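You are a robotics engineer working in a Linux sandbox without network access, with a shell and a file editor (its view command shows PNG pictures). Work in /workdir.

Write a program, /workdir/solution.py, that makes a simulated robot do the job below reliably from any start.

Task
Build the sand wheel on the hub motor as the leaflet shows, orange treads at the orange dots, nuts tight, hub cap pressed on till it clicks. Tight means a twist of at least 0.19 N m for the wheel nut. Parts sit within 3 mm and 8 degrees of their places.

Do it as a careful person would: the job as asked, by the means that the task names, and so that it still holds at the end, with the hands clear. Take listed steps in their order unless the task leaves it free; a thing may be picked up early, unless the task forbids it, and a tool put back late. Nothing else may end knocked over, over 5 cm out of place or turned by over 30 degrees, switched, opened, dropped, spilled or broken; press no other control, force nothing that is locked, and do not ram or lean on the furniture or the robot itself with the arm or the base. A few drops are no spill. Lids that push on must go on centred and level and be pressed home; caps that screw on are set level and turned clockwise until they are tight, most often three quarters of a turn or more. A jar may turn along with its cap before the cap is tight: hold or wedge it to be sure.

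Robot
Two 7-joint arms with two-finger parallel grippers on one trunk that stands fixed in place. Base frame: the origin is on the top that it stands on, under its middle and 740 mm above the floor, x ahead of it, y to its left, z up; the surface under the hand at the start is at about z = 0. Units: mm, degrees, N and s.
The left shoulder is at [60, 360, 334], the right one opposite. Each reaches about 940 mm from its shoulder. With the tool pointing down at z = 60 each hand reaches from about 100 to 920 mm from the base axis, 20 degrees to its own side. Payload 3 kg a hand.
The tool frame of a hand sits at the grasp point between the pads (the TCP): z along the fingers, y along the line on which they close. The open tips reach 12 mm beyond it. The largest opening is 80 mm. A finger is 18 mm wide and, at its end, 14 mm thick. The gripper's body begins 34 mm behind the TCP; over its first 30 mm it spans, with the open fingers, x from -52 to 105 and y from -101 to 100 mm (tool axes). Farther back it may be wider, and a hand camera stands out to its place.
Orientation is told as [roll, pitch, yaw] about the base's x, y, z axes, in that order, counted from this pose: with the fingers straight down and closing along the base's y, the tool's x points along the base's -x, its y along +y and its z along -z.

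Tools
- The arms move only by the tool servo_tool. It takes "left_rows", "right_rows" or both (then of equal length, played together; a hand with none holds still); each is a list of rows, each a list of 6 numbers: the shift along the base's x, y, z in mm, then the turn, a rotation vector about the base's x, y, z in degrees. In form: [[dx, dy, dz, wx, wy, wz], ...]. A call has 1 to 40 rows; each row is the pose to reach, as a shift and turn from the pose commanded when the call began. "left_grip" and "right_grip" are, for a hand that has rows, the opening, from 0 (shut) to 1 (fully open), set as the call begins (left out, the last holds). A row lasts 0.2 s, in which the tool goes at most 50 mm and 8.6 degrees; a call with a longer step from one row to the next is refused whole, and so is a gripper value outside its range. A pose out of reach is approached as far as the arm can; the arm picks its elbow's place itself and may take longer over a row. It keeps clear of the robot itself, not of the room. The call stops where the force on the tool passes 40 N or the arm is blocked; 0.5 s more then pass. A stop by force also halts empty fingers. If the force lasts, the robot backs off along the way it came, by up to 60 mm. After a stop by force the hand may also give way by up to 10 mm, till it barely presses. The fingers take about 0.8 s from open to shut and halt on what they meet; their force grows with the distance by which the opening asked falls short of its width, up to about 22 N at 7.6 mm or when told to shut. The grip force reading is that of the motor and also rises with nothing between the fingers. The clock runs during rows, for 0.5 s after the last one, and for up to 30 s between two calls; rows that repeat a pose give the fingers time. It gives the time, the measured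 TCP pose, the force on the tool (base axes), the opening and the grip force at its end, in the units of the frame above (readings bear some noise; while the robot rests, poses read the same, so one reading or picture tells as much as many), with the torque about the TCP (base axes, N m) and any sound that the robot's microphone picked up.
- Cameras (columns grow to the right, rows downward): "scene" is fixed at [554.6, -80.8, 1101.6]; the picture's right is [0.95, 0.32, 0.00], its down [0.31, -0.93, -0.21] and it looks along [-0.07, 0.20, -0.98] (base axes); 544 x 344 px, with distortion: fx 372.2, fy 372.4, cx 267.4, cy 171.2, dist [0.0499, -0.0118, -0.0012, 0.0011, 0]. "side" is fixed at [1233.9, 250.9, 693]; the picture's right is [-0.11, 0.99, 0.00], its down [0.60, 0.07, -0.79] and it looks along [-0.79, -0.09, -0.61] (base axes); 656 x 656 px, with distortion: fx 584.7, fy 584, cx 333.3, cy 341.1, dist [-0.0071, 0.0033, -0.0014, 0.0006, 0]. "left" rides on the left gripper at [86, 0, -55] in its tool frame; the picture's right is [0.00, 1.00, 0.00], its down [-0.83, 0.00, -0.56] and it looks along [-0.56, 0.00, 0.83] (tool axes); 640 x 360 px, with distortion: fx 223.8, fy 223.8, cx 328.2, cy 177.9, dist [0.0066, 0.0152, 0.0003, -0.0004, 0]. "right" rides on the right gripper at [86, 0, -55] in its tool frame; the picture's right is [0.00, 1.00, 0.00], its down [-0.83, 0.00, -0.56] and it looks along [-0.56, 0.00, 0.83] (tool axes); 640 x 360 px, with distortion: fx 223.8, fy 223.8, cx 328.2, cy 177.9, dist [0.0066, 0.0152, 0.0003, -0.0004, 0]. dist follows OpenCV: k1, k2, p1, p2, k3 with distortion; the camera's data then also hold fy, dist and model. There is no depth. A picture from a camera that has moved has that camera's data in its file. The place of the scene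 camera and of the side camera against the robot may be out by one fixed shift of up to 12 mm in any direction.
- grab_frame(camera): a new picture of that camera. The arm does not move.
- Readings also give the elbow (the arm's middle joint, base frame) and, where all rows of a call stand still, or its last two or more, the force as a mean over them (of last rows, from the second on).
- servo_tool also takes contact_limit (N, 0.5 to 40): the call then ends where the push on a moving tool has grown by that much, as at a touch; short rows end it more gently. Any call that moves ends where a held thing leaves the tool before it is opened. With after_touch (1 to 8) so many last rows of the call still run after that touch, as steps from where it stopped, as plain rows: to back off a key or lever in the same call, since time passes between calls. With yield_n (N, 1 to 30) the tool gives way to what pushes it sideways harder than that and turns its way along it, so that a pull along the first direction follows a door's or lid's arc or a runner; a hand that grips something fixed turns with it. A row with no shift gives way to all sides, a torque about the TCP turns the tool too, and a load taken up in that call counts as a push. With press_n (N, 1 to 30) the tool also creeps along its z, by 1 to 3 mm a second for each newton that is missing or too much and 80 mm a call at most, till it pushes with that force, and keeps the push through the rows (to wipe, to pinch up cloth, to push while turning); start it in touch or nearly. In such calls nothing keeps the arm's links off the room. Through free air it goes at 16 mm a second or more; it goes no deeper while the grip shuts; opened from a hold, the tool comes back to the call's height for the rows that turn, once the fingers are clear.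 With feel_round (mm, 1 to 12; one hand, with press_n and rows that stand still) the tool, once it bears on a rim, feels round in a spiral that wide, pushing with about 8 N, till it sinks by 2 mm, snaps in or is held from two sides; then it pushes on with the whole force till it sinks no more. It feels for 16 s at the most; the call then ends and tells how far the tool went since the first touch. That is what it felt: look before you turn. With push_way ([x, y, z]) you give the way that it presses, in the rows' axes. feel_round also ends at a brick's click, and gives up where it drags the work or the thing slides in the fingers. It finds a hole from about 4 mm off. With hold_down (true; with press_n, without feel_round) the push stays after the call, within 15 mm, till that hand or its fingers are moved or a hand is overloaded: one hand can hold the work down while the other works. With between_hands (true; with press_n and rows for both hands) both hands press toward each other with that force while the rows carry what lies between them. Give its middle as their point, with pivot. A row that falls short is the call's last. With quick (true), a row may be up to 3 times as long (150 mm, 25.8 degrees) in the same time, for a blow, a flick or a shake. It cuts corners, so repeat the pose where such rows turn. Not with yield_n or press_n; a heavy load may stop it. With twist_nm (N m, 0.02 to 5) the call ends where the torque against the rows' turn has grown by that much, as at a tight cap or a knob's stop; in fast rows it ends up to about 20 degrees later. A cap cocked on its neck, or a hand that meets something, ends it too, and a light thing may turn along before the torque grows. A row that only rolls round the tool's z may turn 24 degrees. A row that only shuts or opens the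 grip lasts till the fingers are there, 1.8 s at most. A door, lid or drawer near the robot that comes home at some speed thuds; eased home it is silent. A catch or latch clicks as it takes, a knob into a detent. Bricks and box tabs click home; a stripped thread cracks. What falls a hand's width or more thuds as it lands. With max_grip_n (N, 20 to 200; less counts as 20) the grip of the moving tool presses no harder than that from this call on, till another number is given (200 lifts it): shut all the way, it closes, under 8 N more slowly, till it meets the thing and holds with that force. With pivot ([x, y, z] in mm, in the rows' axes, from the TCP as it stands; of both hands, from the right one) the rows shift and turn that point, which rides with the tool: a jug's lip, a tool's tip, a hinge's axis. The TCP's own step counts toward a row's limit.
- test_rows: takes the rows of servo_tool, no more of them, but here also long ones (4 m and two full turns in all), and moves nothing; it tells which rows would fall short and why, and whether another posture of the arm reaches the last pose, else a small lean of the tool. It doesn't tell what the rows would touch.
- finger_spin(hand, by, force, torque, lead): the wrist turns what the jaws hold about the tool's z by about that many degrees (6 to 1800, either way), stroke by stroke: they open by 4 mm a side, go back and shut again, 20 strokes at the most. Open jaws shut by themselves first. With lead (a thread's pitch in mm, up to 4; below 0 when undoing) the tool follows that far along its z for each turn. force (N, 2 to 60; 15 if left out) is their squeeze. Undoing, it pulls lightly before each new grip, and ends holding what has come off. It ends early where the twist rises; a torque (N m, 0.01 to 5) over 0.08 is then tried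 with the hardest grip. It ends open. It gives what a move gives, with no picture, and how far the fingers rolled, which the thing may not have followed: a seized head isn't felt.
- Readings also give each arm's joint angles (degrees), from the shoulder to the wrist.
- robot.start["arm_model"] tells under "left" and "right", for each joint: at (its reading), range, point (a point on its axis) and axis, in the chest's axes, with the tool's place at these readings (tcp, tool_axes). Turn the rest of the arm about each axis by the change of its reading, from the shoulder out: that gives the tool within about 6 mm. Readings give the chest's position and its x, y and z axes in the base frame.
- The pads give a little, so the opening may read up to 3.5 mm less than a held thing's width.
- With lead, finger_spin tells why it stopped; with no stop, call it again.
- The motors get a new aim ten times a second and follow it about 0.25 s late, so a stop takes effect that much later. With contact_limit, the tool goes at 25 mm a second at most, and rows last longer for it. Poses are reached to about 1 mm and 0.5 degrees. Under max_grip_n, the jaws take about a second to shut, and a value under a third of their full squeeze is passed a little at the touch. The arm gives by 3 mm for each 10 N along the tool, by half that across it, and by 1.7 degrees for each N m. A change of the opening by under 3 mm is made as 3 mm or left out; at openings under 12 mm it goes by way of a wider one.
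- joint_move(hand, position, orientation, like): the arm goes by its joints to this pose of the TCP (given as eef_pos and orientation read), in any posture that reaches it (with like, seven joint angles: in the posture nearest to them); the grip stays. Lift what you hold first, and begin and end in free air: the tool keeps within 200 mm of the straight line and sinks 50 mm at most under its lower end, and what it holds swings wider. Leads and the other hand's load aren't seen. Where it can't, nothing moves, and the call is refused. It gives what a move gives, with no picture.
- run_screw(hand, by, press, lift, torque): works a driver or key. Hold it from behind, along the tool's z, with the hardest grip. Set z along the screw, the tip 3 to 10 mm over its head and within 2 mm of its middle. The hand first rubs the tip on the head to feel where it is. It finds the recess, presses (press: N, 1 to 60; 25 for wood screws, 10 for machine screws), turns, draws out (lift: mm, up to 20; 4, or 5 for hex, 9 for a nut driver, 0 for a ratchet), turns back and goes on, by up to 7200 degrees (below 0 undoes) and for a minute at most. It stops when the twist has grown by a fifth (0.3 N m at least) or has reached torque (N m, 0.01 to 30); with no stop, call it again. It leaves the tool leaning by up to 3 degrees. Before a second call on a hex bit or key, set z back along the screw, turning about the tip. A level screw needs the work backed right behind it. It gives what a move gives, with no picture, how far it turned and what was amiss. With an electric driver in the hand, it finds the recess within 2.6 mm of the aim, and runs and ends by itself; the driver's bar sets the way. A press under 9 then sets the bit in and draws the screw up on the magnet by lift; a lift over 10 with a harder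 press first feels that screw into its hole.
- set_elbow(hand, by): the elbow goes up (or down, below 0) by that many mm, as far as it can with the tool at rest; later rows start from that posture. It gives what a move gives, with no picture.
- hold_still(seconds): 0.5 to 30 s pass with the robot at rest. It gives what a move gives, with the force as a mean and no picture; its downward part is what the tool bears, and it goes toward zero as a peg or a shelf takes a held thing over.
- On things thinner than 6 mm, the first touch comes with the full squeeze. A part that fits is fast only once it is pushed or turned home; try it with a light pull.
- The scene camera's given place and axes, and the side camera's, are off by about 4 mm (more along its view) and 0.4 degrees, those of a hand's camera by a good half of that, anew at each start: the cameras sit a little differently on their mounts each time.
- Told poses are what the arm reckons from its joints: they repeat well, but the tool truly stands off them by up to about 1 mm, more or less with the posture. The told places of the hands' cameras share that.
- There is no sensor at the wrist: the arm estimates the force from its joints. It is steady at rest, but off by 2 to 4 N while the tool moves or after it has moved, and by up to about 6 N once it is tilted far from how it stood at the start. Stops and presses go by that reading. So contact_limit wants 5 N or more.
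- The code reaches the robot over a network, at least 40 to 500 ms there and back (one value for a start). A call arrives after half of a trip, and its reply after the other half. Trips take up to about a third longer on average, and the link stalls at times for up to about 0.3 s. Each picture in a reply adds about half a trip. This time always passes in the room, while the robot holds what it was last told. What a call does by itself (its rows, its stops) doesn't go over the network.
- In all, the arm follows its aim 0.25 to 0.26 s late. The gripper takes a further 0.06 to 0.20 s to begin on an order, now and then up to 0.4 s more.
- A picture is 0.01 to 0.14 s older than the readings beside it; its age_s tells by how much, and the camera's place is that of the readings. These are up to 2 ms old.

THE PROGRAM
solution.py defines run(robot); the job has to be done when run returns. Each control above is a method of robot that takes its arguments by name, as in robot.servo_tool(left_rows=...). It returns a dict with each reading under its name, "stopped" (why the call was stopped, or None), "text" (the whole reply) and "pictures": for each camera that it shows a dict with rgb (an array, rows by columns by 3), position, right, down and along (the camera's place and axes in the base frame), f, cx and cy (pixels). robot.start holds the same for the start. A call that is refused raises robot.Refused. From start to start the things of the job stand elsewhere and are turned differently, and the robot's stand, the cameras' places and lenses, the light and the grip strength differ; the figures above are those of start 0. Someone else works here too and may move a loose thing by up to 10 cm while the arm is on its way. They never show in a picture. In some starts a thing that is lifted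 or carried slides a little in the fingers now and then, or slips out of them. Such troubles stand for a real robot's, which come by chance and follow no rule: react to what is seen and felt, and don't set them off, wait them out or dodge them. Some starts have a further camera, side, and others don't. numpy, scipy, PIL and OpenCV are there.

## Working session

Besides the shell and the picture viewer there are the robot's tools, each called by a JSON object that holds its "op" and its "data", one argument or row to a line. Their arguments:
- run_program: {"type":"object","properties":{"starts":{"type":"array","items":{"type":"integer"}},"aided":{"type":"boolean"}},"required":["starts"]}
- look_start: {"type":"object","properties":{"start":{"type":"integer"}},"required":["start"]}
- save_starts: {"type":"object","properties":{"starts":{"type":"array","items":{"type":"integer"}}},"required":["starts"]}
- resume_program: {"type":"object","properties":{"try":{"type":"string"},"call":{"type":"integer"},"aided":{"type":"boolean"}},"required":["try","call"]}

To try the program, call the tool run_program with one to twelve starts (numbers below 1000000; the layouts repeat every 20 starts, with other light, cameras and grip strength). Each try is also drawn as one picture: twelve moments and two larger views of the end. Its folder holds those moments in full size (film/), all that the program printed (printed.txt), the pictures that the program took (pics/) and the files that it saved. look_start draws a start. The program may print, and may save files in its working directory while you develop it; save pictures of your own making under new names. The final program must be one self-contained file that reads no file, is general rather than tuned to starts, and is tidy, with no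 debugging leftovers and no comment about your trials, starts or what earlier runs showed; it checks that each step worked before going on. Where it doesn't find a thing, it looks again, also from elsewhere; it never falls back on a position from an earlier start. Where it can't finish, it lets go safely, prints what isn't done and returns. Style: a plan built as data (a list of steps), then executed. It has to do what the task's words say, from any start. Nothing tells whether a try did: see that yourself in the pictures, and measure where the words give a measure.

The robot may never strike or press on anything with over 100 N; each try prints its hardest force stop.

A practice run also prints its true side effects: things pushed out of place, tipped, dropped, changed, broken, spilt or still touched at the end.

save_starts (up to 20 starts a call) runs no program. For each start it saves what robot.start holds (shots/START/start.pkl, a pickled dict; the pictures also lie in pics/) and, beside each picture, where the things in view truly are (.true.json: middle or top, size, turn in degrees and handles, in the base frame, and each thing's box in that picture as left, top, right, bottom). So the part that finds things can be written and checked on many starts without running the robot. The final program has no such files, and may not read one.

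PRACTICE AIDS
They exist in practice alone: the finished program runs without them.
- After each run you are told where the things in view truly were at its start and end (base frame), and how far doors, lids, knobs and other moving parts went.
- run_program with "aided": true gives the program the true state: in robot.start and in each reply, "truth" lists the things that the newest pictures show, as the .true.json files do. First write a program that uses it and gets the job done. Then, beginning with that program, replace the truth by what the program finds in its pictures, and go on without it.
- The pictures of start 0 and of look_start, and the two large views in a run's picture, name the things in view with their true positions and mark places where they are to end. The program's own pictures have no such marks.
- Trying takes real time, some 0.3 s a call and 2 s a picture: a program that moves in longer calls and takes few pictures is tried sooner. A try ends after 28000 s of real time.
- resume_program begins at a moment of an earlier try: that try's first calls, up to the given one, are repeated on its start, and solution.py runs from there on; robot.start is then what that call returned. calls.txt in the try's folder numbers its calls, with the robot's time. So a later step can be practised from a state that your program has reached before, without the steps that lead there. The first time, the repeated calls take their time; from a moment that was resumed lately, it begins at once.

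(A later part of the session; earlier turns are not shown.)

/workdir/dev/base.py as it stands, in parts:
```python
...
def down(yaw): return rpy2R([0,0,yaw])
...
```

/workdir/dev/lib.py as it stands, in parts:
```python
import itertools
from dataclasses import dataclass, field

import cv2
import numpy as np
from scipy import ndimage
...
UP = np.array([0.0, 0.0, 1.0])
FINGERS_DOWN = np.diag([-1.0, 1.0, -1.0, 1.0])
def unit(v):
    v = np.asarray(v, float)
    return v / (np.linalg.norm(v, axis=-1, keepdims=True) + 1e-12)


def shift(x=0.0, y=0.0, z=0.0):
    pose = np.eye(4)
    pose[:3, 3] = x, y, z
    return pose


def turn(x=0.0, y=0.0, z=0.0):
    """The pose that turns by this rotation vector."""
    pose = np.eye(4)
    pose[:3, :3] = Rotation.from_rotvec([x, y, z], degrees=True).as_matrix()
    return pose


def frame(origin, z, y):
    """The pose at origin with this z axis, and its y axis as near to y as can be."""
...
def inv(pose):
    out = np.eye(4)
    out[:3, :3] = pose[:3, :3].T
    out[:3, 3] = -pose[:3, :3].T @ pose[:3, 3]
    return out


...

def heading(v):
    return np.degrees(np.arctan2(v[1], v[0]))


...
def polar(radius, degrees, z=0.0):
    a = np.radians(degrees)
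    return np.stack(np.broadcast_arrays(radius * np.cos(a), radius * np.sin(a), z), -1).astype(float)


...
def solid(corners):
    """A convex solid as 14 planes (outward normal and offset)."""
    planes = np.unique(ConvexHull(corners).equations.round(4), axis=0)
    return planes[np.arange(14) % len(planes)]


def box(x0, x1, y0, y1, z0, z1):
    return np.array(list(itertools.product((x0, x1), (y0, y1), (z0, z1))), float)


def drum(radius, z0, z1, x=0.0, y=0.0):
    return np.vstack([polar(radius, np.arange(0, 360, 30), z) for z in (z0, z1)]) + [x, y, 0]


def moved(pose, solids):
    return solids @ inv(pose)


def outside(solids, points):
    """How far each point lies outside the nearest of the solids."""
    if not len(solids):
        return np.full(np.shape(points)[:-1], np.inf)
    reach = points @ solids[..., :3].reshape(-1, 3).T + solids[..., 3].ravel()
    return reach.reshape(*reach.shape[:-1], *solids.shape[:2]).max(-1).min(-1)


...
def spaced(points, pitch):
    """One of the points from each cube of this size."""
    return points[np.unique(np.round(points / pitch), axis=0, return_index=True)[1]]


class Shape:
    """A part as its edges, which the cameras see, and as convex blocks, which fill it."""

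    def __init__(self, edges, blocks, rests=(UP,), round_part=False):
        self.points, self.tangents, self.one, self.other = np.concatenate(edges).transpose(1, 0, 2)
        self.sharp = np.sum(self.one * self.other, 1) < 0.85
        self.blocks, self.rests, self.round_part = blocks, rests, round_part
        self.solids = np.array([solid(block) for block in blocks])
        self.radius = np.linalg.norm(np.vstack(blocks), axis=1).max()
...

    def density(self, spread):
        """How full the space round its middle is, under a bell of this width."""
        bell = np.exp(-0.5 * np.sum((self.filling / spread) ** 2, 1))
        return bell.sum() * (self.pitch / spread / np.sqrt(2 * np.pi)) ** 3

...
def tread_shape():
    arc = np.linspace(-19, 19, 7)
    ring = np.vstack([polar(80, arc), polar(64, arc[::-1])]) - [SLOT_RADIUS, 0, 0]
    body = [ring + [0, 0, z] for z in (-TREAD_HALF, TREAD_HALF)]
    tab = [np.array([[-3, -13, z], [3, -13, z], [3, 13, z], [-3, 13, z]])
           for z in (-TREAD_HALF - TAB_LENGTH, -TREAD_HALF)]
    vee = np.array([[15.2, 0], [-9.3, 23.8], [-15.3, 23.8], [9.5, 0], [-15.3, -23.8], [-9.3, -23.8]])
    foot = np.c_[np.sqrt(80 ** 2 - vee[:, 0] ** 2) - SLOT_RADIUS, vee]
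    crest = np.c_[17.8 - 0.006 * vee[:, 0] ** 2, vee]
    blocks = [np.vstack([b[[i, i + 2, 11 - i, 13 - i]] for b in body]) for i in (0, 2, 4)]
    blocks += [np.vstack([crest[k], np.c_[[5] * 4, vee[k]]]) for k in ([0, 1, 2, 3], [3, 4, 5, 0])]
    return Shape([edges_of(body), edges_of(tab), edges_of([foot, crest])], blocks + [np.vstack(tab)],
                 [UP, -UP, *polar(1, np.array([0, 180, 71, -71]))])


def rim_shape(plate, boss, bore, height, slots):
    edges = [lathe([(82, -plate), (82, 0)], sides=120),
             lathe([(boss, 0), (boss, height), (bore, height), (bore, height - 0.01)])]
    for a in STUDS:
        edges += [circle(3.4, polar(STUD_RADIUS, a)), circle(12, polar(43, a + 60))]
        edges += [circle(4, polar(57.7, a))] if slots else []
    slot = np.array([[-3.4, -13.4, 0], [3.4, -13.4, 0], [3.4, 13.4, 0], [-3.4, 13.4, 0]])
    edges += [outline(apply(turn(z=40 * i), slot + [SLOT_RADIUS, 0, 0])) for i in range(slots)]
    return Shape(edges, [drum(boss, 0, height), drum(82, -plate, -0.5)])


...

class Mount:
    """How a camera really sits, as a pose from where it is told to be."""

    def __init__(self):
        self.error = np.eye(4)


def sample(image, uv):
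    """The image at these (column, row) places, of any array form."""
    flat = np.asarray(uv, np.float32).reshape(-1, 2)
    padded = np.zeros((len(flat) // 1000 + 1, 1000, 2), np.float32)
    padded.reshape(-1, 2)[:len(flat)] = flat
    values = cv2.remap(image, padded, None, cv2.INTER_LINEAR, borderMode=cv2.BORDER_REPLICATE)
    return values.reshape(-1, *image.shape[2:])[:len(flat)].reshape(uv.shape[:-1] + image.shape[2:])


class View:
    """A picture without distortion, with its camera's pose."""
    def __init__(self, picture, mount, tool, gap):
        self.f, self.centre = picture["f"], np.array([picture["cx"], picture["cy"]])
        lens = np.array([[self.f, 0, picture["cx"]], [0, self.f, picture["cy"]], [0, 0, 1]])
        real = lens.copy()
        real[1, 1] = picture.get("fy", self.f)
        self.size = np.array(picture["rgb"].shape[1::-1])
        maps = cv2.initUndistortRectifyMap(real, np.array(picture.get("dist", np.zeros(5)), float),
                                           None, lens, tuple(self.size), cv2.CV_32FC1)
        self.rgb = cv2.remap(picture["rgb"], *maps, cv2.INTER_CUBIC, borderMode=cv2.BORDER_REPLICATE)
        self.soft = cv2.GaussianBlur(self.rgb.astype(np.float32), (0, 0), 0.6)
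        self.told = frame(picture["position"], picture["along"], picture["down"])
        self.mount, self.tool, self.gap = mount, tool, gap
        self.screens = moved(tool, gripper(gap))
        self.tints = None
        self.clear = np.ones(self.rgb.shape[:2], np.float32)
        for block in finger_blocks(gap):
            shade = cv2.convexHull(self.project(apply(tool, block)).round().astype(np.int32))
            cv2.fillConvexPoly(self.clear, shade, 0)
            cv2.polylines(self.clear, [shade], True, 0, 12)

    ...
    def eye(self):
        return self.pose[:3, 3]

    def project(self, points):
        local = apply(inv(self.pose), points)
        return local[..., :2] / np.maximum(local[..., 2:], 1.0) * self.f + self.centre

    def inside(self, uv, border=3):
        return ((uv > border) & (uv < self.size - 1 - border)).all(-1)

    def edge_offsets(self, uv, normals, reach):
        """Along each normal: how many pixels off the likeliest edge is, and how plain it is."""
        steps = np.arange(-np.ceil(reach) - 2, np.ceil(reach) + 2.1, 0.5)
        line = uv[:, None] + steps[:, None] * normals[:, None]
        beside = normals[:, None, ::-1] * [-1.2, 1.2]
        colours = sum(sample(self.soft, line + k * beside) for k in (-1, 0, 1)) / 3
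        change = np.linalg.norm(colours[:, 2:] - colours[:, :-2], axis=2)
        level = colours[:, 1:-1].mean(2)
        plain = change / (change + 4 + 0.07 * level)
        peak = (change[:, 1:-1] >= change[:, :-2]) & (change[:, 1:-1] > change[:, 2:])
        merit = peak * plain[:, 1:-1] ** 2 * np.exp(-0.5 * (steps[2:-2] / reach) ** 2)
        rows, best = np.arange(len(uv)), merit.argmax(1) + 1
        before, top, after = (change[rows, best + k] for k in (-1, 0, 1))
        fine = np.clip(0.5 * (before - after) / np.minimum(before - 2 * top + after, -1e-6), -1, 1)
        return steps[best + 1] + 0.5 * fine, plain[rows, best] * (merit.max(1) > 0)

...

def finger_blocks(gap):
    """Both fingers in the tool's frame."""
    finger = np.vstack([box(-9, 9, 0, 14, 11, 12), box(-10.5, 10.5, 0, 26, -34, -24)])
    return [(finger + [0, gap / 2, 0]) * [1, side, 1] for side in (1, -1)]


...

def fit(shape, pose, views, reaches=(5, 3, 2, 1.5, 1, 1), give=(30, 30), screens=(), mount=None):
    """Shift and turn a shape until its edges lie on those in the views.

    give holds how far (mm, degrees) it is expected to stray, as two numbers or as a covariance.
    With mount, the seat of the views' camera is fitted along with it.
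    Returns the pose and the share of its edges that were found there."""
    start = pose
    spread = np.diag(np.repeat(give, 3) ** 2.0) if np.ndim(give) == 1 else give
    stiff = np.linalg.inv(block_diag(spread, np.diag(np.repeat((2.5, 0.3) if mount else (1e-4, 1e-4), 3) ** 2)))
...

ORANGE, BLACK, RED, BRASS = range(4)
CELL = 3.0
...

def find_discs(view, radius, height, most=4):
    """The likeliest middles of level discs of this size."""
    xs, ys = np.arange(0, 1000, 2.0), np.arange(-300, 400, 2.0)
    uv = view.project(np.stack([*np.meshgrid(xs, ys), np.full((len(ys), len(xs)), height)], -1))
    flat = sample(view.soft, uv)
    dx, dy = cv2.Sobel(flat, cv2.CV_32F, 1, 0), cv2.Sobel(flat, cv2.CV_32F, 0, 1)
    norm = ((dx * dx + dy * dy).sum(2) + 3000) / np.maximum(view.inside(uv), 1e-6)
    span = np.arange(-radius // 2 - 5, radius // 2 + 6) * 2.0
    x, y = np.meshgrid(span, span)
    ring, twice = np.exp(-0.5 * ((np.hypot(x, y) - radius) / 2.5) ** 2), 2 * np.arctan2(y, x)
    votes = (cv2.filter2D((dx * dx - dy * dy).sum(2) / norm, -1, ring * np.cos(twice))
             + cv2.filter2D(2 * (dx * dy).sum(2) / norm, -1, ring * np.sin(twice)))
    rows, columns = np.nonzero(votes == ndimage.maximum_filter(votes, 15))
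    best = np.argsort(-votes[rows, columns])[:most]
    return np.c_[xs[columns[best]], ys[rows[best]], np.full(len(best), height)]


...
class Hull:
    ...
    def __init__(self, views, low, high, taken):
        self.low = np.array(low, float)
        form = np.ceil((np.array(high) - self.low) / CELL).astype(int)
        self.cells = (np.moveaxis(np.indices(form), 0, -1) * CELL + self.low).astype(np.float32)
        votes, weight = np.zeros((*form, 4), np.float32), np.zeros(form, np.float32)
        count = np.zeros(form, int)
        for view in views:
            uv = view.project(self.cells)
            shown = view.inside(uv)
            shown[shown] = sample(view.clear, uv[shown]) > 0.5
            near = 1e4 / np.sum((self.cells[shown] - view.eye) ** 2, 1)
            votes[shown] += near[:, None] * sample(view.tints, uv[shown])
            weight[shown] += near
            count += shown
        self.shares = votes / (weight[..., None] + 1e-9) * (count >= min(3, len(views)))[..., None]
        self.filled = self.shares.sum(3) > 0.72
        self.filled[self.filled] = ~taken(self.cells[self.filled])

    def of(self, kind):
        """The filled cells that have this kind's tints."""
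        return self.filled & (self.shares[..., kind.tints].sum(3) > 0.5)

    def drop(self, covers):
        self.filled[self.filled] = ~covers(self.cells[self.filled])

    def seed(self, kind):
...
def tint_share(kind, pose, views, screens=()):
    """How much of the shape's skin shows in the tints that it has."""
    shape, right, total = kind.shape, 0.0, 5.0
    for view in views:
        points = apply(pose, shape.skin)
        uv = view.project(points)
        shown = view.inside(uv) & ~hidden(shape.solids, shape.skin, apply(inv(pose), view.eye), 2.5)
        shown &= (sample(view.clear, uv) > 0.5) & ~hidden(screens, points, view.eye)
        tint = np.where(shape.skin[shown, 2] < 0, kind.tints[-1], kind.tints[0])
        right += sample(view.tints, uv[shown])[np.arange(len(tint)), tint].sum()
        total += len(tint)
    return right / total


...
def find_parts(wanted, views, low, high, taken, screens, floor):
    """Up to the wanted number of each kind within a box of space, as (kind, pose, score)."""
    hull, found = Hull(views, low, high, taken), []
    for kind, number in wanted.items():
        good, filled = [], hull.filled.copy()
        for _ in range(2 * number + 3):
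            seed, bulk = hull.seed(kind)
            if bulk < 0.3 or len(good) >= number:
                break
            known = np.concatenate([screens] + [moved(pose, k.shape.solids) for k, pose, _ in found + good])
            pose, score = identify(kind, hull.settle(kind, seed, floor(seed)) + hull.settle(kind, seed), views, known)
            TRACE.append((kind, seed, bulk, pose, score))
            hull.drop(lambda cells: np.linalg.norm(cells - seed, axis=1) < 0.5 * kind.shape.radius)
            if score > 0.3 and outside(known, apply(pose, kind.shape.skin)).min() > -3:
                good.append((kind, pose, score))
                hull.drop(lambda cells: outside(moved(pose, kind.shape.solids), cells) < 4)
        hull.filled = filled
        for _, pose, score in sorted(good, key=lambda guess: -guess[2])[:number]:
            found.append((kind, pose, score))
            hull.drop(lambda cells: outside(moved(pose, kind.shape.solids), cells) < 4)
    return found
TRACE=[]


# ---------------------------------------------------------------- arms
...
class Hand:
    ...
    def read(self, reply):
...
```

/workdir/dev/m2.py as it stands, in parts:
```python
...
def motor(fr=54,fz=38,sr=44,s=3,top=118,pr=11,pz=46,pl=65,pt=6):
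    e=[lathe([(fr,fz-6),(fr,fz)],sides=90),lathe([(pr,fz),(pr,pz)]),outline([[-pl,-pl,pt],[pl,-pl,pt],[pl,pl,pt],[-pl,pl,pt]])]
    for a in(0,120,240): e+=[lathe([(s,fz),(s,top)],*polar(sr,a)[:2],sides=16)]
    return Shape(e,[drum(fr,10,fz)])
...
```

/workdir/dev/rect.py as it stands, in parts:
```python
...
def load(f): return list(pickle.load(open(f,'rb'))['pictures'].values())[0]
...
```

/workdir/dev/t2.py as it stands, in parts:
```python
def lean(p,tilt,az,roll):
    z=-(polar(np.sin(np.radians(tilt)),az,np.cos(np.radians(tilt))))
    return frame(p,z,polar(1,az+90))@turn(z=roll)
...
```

View /workdir/runs/018_start0/film.png

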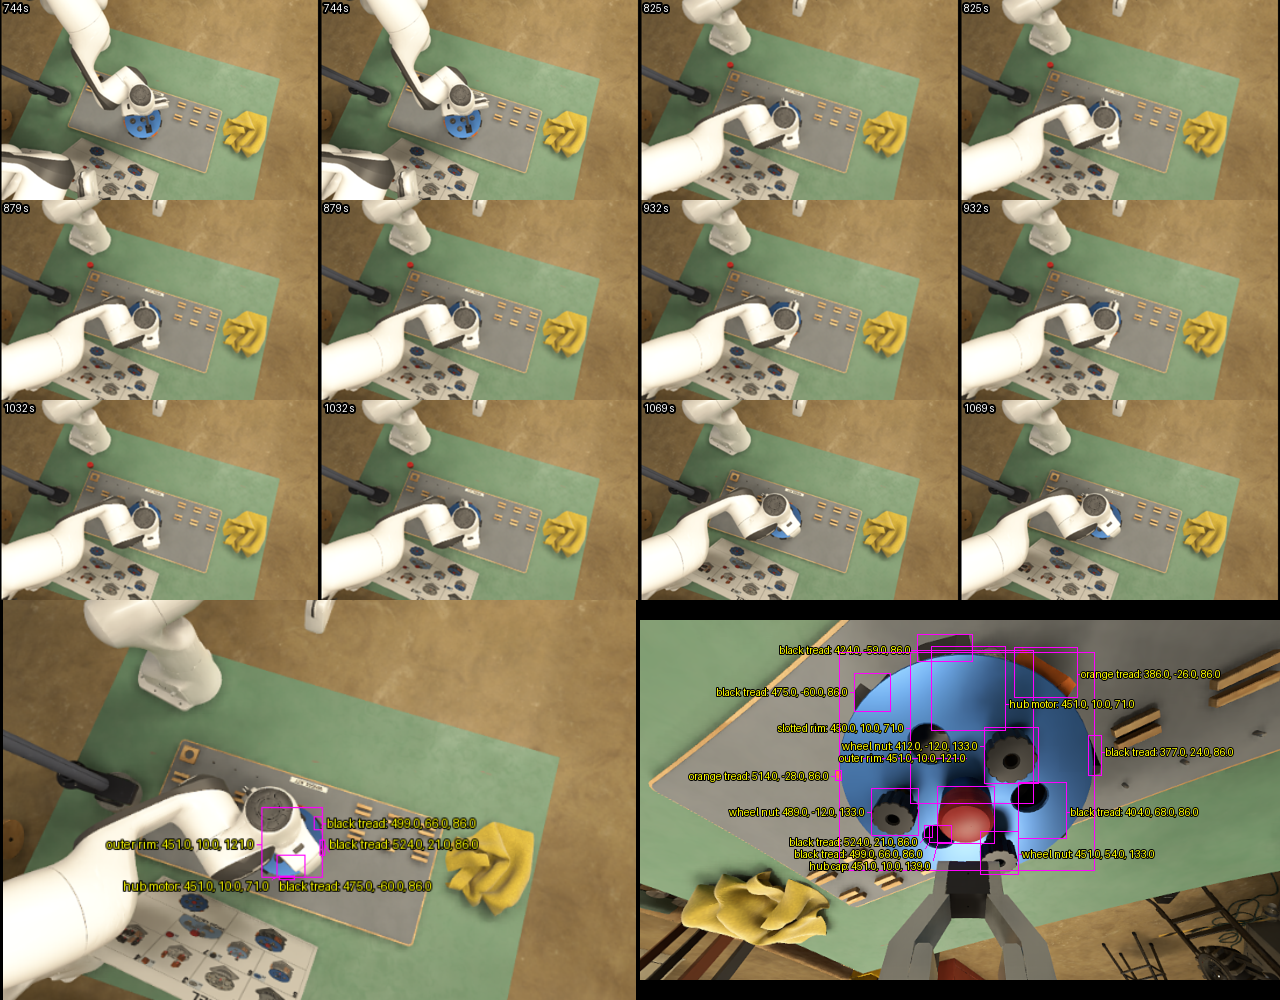

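```bash
cd /workdir
for d in runs/010_start*; do echo $d $(ls -tr --time-style=+%T -l $d/*.pkl | awk 'NR==1{a=$6} END{print a,$6}') $(tail -1 $d/calls.txt); done; python3 - <<'E'
import glob,os
for r in ('013','014','016','018'):
    d=glob.glob(f'/workdir/runs/{r}_*')[0]
    calls=[l.split() for l in open(d+'/calls.txt') if l.split()[0].isdigit()]
    g=[(int(c[0]),float(c[1])) for c in calls if c[3].startswith('grab')]
    f=sorted(glob.glob(d+'/*.pkl'),key=os.path.getmtime); g=g[-len(f):]
    print(r,[(os.path.basename(b)[:-4],y[0]-x[0],round(y[1]-x[1],1),round(os.path.getmtime(b)-os.path.getmtime(a),1)) for a,b,x,y in zip(f,f[1:],g,g[1:])][:14])
E
nproc; ps aux --sort=-%cpu | head -5 | cut -c1-200
```

```text
runs/010_start1 18:10:17 18:11:00 53 57.4 s grab_frame
runs/010_start11 18:10:16 18:11:06 53 70.2 s grab_frame
runs/010_start13 18:09:41 18:10:28 53 59.7 s grab_frame
runs/010_start14 18:09:41 18:10:25 53 54.4 s grab_frame
runs/010_start15 18:10:17 18:10:57 53 51.6 s grab_frame
runs/010_start16 18:09:56 18:10:47 53 68.3 s grab_frame
runs/010_start19 18:09:41 18:10:31 53 64.5 s grab_frame
runs/010_start2 18:09:55 18:10:41 53 53.5 s grab_frame
runs/010_start3 18:10:17 18:10:59 53 53.5 s grab_frame
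runs/010_start5 18:09:54 18:10:39 53 56.2 s grab_frame
runs/010_start8 18:09:56 18:10:44 53 62.8 s grab_frame
runs/010_start9 18:09:41 18:10:26 53 56.3 s grab_frame
013 [('hov0', 4, 8.4, 9.5), ('in0', 3, 3.4, 5.3), ('on0', 3, 3.6, 4.4)]
014 [('hov3', 4, 10.2, 11.5), ('in3', 3, 3.6, 7.0), ('on3', 3, 3.1, 3.9), ('pre6', 4, 11.5, 8.1), ('hov6', 4, 7.6, 22.9), ('in6', 3, 3.0, 8.7), ('on6', 3, 3.2, 4.1), ('pre1', 3, 3.3, 2.7), ('hov1', 4, 8.3, 12.0), ('in1', 3, 3.5, 10.4), ('on1', 3, 3.1, 4.6), ('pre2', 3, 8.7, 6.2), ('hov2', 4, 9.4, 13.7), ('in2', 3, 3.7, 9.7)]
016 [('nspin1', 2, 34.6, 131.1)]
018 [('npre', 2, 3.3, 2.3), ('nhov', 4, 9.1, 11.3), ('nrel', 5, 6.2, 9.0), ('nspin0', 4, 53.8, 116.6), ('nspin1', 4, 54.0, 135.8), ('nspin2', 4, 52.8, 141.5), ('nspin3', 4, 35.5, 103.6), ('nspin4', 4, 64.2, 200.3), ('cpre', 9, 6.2, 6.8), ('chov', 4, 9.1, 8.0), ('crel', 5, 6.9, 11.9)]
2
USER       PID %CPU %MEM    VSZ   RSS TTY      STAT START   TIME COMMAND
agent     3185  4.1  0.0   5592  2928 ?        S    20:28   0:00 bash /dev/fd/3
root         1  0.2  0.3  65156 13212 ?        S<Ll 17:35   0:30 /process_api --firecracker-init --addr 0.0.0.0:2024 --max-ws-buffer-size 32768 --block-local-connections --log-vsock-port 5002 --contro
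root      2265  0.2  0.0      0     0 ?        I    18:47   0:13 [kdamond.0]
```

```bash
cd /workdir; cp -r src dev/src_old; python3 - <<'E'
import re
p='src/a_geom.py'; s=open(p).read()
s=s.replace('''import itertools
from dataclasses import dataclass, field
''','''"""Builds the sand wheel on the hub motor.

The hand cameras find each part by fitting its edges. A planner picks grasps and ways that touch
nothing else; a part that lies the wrong way up is passed from one hand to the other. PLAN, near
the end, lists the steps.
"""

import functools
import itertools
from dataclasses import dataclass

''').replace("import dataclass\n\n\nimport","import dataclass\n\nimport")
s=s.replace('''def heading(v):''','''def lean(poses):
    """How far the fingers point from straight down."""
    return np.degrees(np.arccos(np.clip(-poses[..., 2, 2], -1, 1)))


def over(place, yaw, pitch=0.0, back=0.0):
    """The tool pointing at a place from so far back; its camera looks toward yaw."""
    return shift(*place) @ turn(z=yaw) @ turn(y=pitch) @ FINGERS_DOWN @ shift(z=-back)


def heading(v):''')
open(p,'w').write(s)

p='src/b_shapes.py'; s=open(p).read()
a=s.index('class Shape:'); b=s.index('    def density')
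s=s[:a]+'''def wires(block, pitch):
    """Points along the edges of a convex block."""
    pairs = {pair for face in ConvexHull(block).simplices for pair in itertools.combinations(sorted(face), 2)}
    return np.vstack([np.linspace(block[i], block[j], int(np.linalg.norm(block[i] - block[j]) / pitch) + 2)
                      for i, j in pairs])


class Body:
    """A thing as convex blocks, with dots on its edges: enough to tell how near two things come."""

    def __init__(self, blocks, dots):
        self.solids, self.dots = np.array([solid(block) for block in blocks]), dots
        self.low, self.high = np.vstack(blocks).min(0), np.vstack(blocks).max(0)
        self.middle, self.reach = (self.low + self.high) / 2, np.linalg.norm(self.high - self.low) / 2

    def gaps(self, poses, dots, enough):
        """How near these dots come, in each of their poses in this body's frame."""
        places = dots @ poses[:, :3, :3].transpose(0, 2, 1) + poses[:, None, :3, 3]
        near = ((places > self.low - enough) & (places < self.high + enough)).all(2)
        gaps = np.full(near.shape, enough)
        gaps[near] = outside(self.solids, places[near])
        return gaps.min(1)


def blocks_body(*blocks, pitch=12.0):
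    return Body(blocks, spaced(np.vstack([wires(block, pitch) for block in blocks]), pitch))


def clearance(body, poses, things, enough=10.0):
    """For each of a body's poses, how near it comes to the things (each a body and its pose)."""
    poses = np.reshape(poses, (-1, 4, 4))
    gaps = np.full(len(poses), enough)
    for other, place in things:
        there = inv(place) @ poses
        back = np.linalg.inv(there)
        near = (outside(body.solids, back[:, :3, :3] @ other.middle + back[:, :3, 3]) < other.reach + enough)
        near &= outside(other.solids, there[:, :3, :3] @ body.middle + there[:, :3, 3]) < body.reach + enough
        near = np.flatnonzero(near)
        for k in (near[i:i + 24] for i in range(0, len(near), 24)):
            gaps[k] = np.min([gaps[k], other.gaps(there[k], body.dots, enough),
                              body.gaps(back[k], other.dots, enough)], 0)
    return gaps


class Shape(Body):
    """A part as its edges, which the cameras see, and as convex blocks, which fill it."""

    def __init__(self, edges, blocks, rests=(UP,), round_part=False, skin=None):
        self.points, self.tangents, self.one, self.other = np.concatenate(edges).transpose(1, 0, 2)
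        self.sharp = np.sum(self.one * self.other, 1) < 0.85
        super().__init__(blocks, spaced(self.points, 5))
        self.rests, self.round_part = rests, round_part
        self.radius = np.linalg.norm(np.vstack(blocks), axis=1).max()
        self.corners = spaced(self.points[self.sharp], self.radius / 4)
        self.pitch = self.radius / 14
        span = np.arange(-14, 14.5) * self.pitch
        cells = np.stack(np.meshgrid(span, span, span), -1).reshape(-1, 3)
        depth = outside(self.solids, cells)
        self.filling = cells[depth < 0]
        self.skin = spaced(cells[(depth < -0.8) & (depth > -2.4)], 4) if skin is None else skin

    def resting(self, up):
        """Its pose on the floor z = 0, with this direction of its own pointing up."""
        pose = inv(frame(np.zeros(3), up, [0.3, 0.5, 0.81]))
        return shift(z=-(self.points @ unit(up)).min()) @ pose

'''+s[b:]
s=s.replace('''                 [UP, -UP, *polar(1, np.array([0, 180, 71, -71]))])''','''                 [UP, polar(1, 0), -UP, *polar(1, np.array([180, 71, -71]))])''')
s=s.replace('''    return Shape(edges, [drum(boss, 0, height), drum(82, -plate, -0.5)])''','''    return Shape(edges, [drum(boss, 0, height), drum(82, -plate, -0.5)],
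                 skin=polar(63, np.arange(0, 360, 4), -1.5))''')
s+='''

# The hand, in the tool's frame. All but the fingers is drawn a little larger than it is.

def finger_blocks(gap):
    finger = np.vstack([box(-9, 9, 0, 14, 11, 12), box(-10.5, 10.5, 0, 26, -34, -24)])
    return [(finger + [0, gap / 2, 0]) * [1, side, 1] for side in (1, -1)]


FINGER_DOTS = spaced(wires(finger_blocks(0)[0], 3), 4)
HOUSING = [np.vstack([box(-22, 22, -103, 103, -33, -32), box(-33, 33, -103, 103, -100, -54)]),
           box(-54, -22, -19, 19, -86, -48), box(20, 107, -18, 18, -82, -40),
           drum(60, -265, -100), drum(87, -135, -105)]
HOUSING_DOTS = np.vstack([spaced(wires(block, 6), pitch) for block, pitch in zip(HOUSING, (18, 18, 14, 60, 45))])


@functools.lru_cache(maxsize=None)
def gripper(gap):
    """The hand's body at this opening, in whole mm; its first two solids are the fingers."""
    fingers = [(FINGER_DOTS + [0, gap / 2, 0]) * [1, side, 1] for side in (1, -1)]
    return Body(finger_blocks(gap) + HOUSING, np.vstack(fingers + [HOUSING_DOTS]))
'''
open(p,'w').write(s)

p='src/c_view.py'; s=open(p).read()
a=s.index('def finger_blocks'); b=s.index('def fit(')
s=s[:a]+s[b:]
s=s.replace('''class Mount:
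    """How a camera really sits, as a pose from where it is told to be."""

    def __init__(self):
        self.error = np.eye(4)
''','''class Mount:
    """What is learnt of a hand's camera."""

    def __init__(self):
        self.error = np.eye(4)      # how it really sits, from where it is told to be
        self.offset = np.zeros(3)   # the shift that makes this arm agree with the other one
        self.greys = []             # the colours in which it has shown the grey board
''')
s=s.replace('''    return values.reshape(-1, *image.shape[2:])[:len(flat)].reshape(uv.shape[:-1] + image.shape[2:])''','''    values = values.reshape(-1, *image.shape[2:])[:len(flat)]
    return values.reshape(uv.shape[:-1] + image.shape[2:]).astype(np.float32)''')
s=s.replace('''        self.rgb = cv2.remap(picture["rgb"], *maps, cv2.INTER_CUBIC, borderMode=cv2.BORDER_REPLICATE)
        self.soft = cv2.GaussianBlur(self.rgb.astype(np.float32), (0, 0), 0.6)
        self.told = frame(picture["position"], picture["along"], picture["down"])
        self.mount, self.tool, self.gap = mount, tool, gap
        self.screens = moved(tool, gripper(gap))
        self.tints = None
        self.clear = np.ones(self.rgb.shape[:2], np.float32)
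''','''        flat = cv2.remap(picture["rgb"], *maps, cv2.INTER_CUBIC, borderMode=cv2.BORDER_REPLICATE)
        self.rgb = cv2.GaussianBlur(flat, (0, 0), 0.6)
        self.told = frame(picture["position"] + mount.offset, picture["along"], picture["down"])
        self.mount, self.tints = mount, None
        self.screens = moved(tool, gripper(round(gap)).solids[:2])
        self.clear = np.ones(self.rgb.shape[:2], np.uint8)
''').replace("sample(self.soft, line","sample(self.rgb, line")
open(p,'w').write(s)

p='src/d_find.py'; s=open(p).read()
a=s.index('ORANGE, BLACK'); b=s.index('def find_discs')
s=s[:a]+'''ORANGE, BLACK, RED, BRASS, BLUE = range(5)
CELL = 3.0
SURE = 0.3      # the score from which a fitted part is believed


def ramp(value, none, full):
    return np.clip((value - none) / (full - none), 0, 1)


def board_grey(view, board, top):
    """The colour that the grey board has in the light and shade at each pixel."""
    small = cv2.resize(view.rgb.astype(np.float32), None, fx=0.25, fy=0.25, interpolation=cv2.INTER_AREA)
    u, v = np.meshgrid(np.arange(1.5, view.size[0], 4), np.arange(1.5, view.size[1], 4))
    rays = np.stack([u - view.centre[0], v - view.centre[1], 0 * u + view.f], -1) @ view.pose[:3, :3].T
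    places = view.eye + rays * (top - view.eye[2]) / np.minimum(rays[..., 2:], -1e-6)
    neutral = (np.ptp(small, axis=2) < 0.3 * small.max(2)) & (view.clear[::4, ::4] > 0)
    on_board = neutral & (outside(board, places) < 1)
    if on_board.sum() > 1000 and len(view.mount.greys) < 9:
        view.mount.greys.append(np.percentile(small[on_board], 60, axis=0))
    grey = np.median(view.mount.greys or [np.full(3, 125.0)], axis=0)
    lit, light = small.mean(2) / grey.mean(), np.ones_like(u)
    for _ in range(3):
        plain = on_board & (lit > 0.68 * light) & (lit < 1.4)
        light = (ndimage.gaussian_filter(lit * plain, 4) + 0.02) / (ndimage.gaussian_filter(1.0 * plain, 4) + 0.02)
    return (cv2.resize(np.minimum(light, 1.1), tuple(view.size))[..., None] * grey).astype(np.float32)


def tints(view, board, top):
    """For each pixel, how orange, black, red, brassy and blue it is, from 0 to 255."""
    r, g, b = np.moveaxis(view.rgb / board_grey(view, board, top) + 0.02, 2, 0)
    warm, yellow, bright = np.log(r / g), np.log(g / b), np.maximum(r, np.maximum(g, b))
    orange = ramp(warm, 0.27, 0.4) * ramp(yellow / np.maximum(warm, 0.1), 0.55, 0.8)
    red = ramp(warm, 0.45, 0.7) * ramp(yellow / np.maximum(warm, 0.1), 0.7, 0.5)
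    black = ramp(bright, 0.75, 0.55) * ramp(np.abs(r - g), 0.12, 0.07) * ramp(np.abs(g - b), 0.2, 0.12)
    brass = ramp(yellow, 0.35, 0.55) * ramp(warm, 0.45, 0.3) * ramp(warm, -0.2, -0.08)
    blue = ramp(warm + yellow, -0.15, -0.35)
    return (255 * np.dstack([orange, black, red, brass, blue])).astype(np.uint8)


'''+s[b:]
s=s.replace("sample(view.soft, uv)","sample(view.rgb, uv)")
a=s.index('        self.cells = (np.moveaxis'); b=s.index('    def of(self')
s=s[:a]+'''        self.cells = np.moveaxis(np.indices(form, np.float32), 0, -1) * np.float32(CELL) + np.float32(low)
        self.shares, self.filled = np.zeros((*form, 4), np.float16), np.zeros(form, bool)
        for first in range(0, form[0], 20):
            slab = slice(first, first + 20)
            self.shares[slab] = self.vote(views, self.cells[slab])
            self.filled[slab] = self.shares[slab].sum(3) > 0.72
        self.drop(taken)

    @staticmethod
    def vote(views, cells):
        """Each cell's share of each tint, over the views that show it; near ones count more."""
        votes, weight = np.zeros((*cells.shape[:3], 4)), np.zeros(cells.shape[:3])
        count = np.zeros(cells.shape[:3], int)
        for view in views:
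            uv = view.project(cells)
            shown = view.inside(uv)
            shown[shown] = sample(view.clear, uv[shown]) > 0.5
            near = 1e4 / np.sum((cells[shown] - view.eye) ** 2, 1)
            votes[shown] += near[:, None] * sample(view.tints, uv[shown])[:, :BLUE] / 255
            weight[shown] += near
            count += shown
        return votes / (weight[..., None] + 1e-9) * (count >= min(3, len(views)))[..., None]

'''+s[b:]
s=s.replace("self.shares[..., kind.tints].sum(3)","self.shares[..., list(kind.tints)].sum(3)")
s=s.replace('''        self.filled[self.filled] = ~covers(self.cells[self.filled])
''','''        cells = self.cells[self.filled]
        self.filled[self.filled] = ~np.concatenate([covers(some) for some in np.array_split(cells, 12)])
''')
s=s.replace('''    shape, right, total = kind.shape, 0.0, 5.0
''','''    if not kind.tints:
        return 1.0
    shape, right, total = kind.shape, 0.0, 5.0
''').replace("[np.arange(len(tint)), tint].sum()","[np.arange(len(tint)), tint].sum() / 255")
s=s.replace("            TRACE.append((kind, seed, bulk, pose, score))\n","").replace("\nTRACE=[]\n","\n").replace("TRACE=[]","").replace("score > 0.3 and","score > SURE and")
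s=s.replace('''        for _, pose, score in sorted(good, key=lambda guess: -guess[2])[:number]:
            found.append((kind, pose, score))
            hull.drop(lambda cells: outside(moved(pose, kind.shape.solids), cells) < 4)''','''        for _, pose, score in good:
            found.append((kind, pose, score))
            hull.drop(lambda cells: outside(moved(pose, kind.shape.solids), cells) < 6)''')
open(p,'w').write(s)
E
sed -i 's/    return reach.reshape(\*reach.shape\[:-1\], \*solids.shape\[:2\]).max(-1).min(-1)/&/' src/b_shapes.py
python3 - <<'E'
import cv2,numpy as np,glob,pickle
print(cv2.__version__)
im=np.zeros((10,10,5),np.uint8); print(cv2.remap(im,np.zeros((2,1000,2),np.float32),None,cv2.INTER_LINEAR,borderMode=cv2.BORDER_REPLICATE).shape)
E
python3 - <<'E'
exec(open('/workdir/dev/lib.py').read())
import glob,pickle,os
np.set_printoptions(precision=0,suppress=True)
for s in (1,3,9):
  for f in sorted(glob.glob(f'runs/010_start{s}/*.pkl')):
    r=pickle.load(open(f,'rb')); v=View(list(r['pictures'].values())[0],Mount(),r.get('tool'),r.get('gap'))
    g=board_grey(v,box(100,800,-128,190,11,0)); print(os.path.basename(f)[:-4],int(g[10,10].mean()),end=' | ')
  print()
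E
```

```text
4.12.0
(2, 1000, 5)
Lc0 139 | Lc1 113 | Lc2 116 | Ls0 128 | Ls1 137 | Ls2 133 | Ls3 124 | R0 135 | Rc0 131 | Rc1 129 | Rc2 123 | Rs0 114 | Rs1 149 | Rs2 154 | Rs3 125 | Rs4 91 | 
Lc0 108 | Lc1 87 | Lc2 97 | Ls0 103 | Ls1 116 | Ls2 109 | Ls3 112 | R0 143 | Rc0 121 | Rc1 135 | Rc2 122 | Rs0 109 | Rs1 145 | Rs2 84 | Rs3 144 | Rs4 93 | 
Lc0 133 | Lc1 117 | Lc2 113 | Ls0 134 | Ls1 119 | Ls2 125 | Ls3 124 | R0 149 | Rc0 146 | Rc1 136 | Rc2 69 | Rs0 116 | Rs1 148 | Rs2 116 | Rs3 115 | Rs4 77 | 
```

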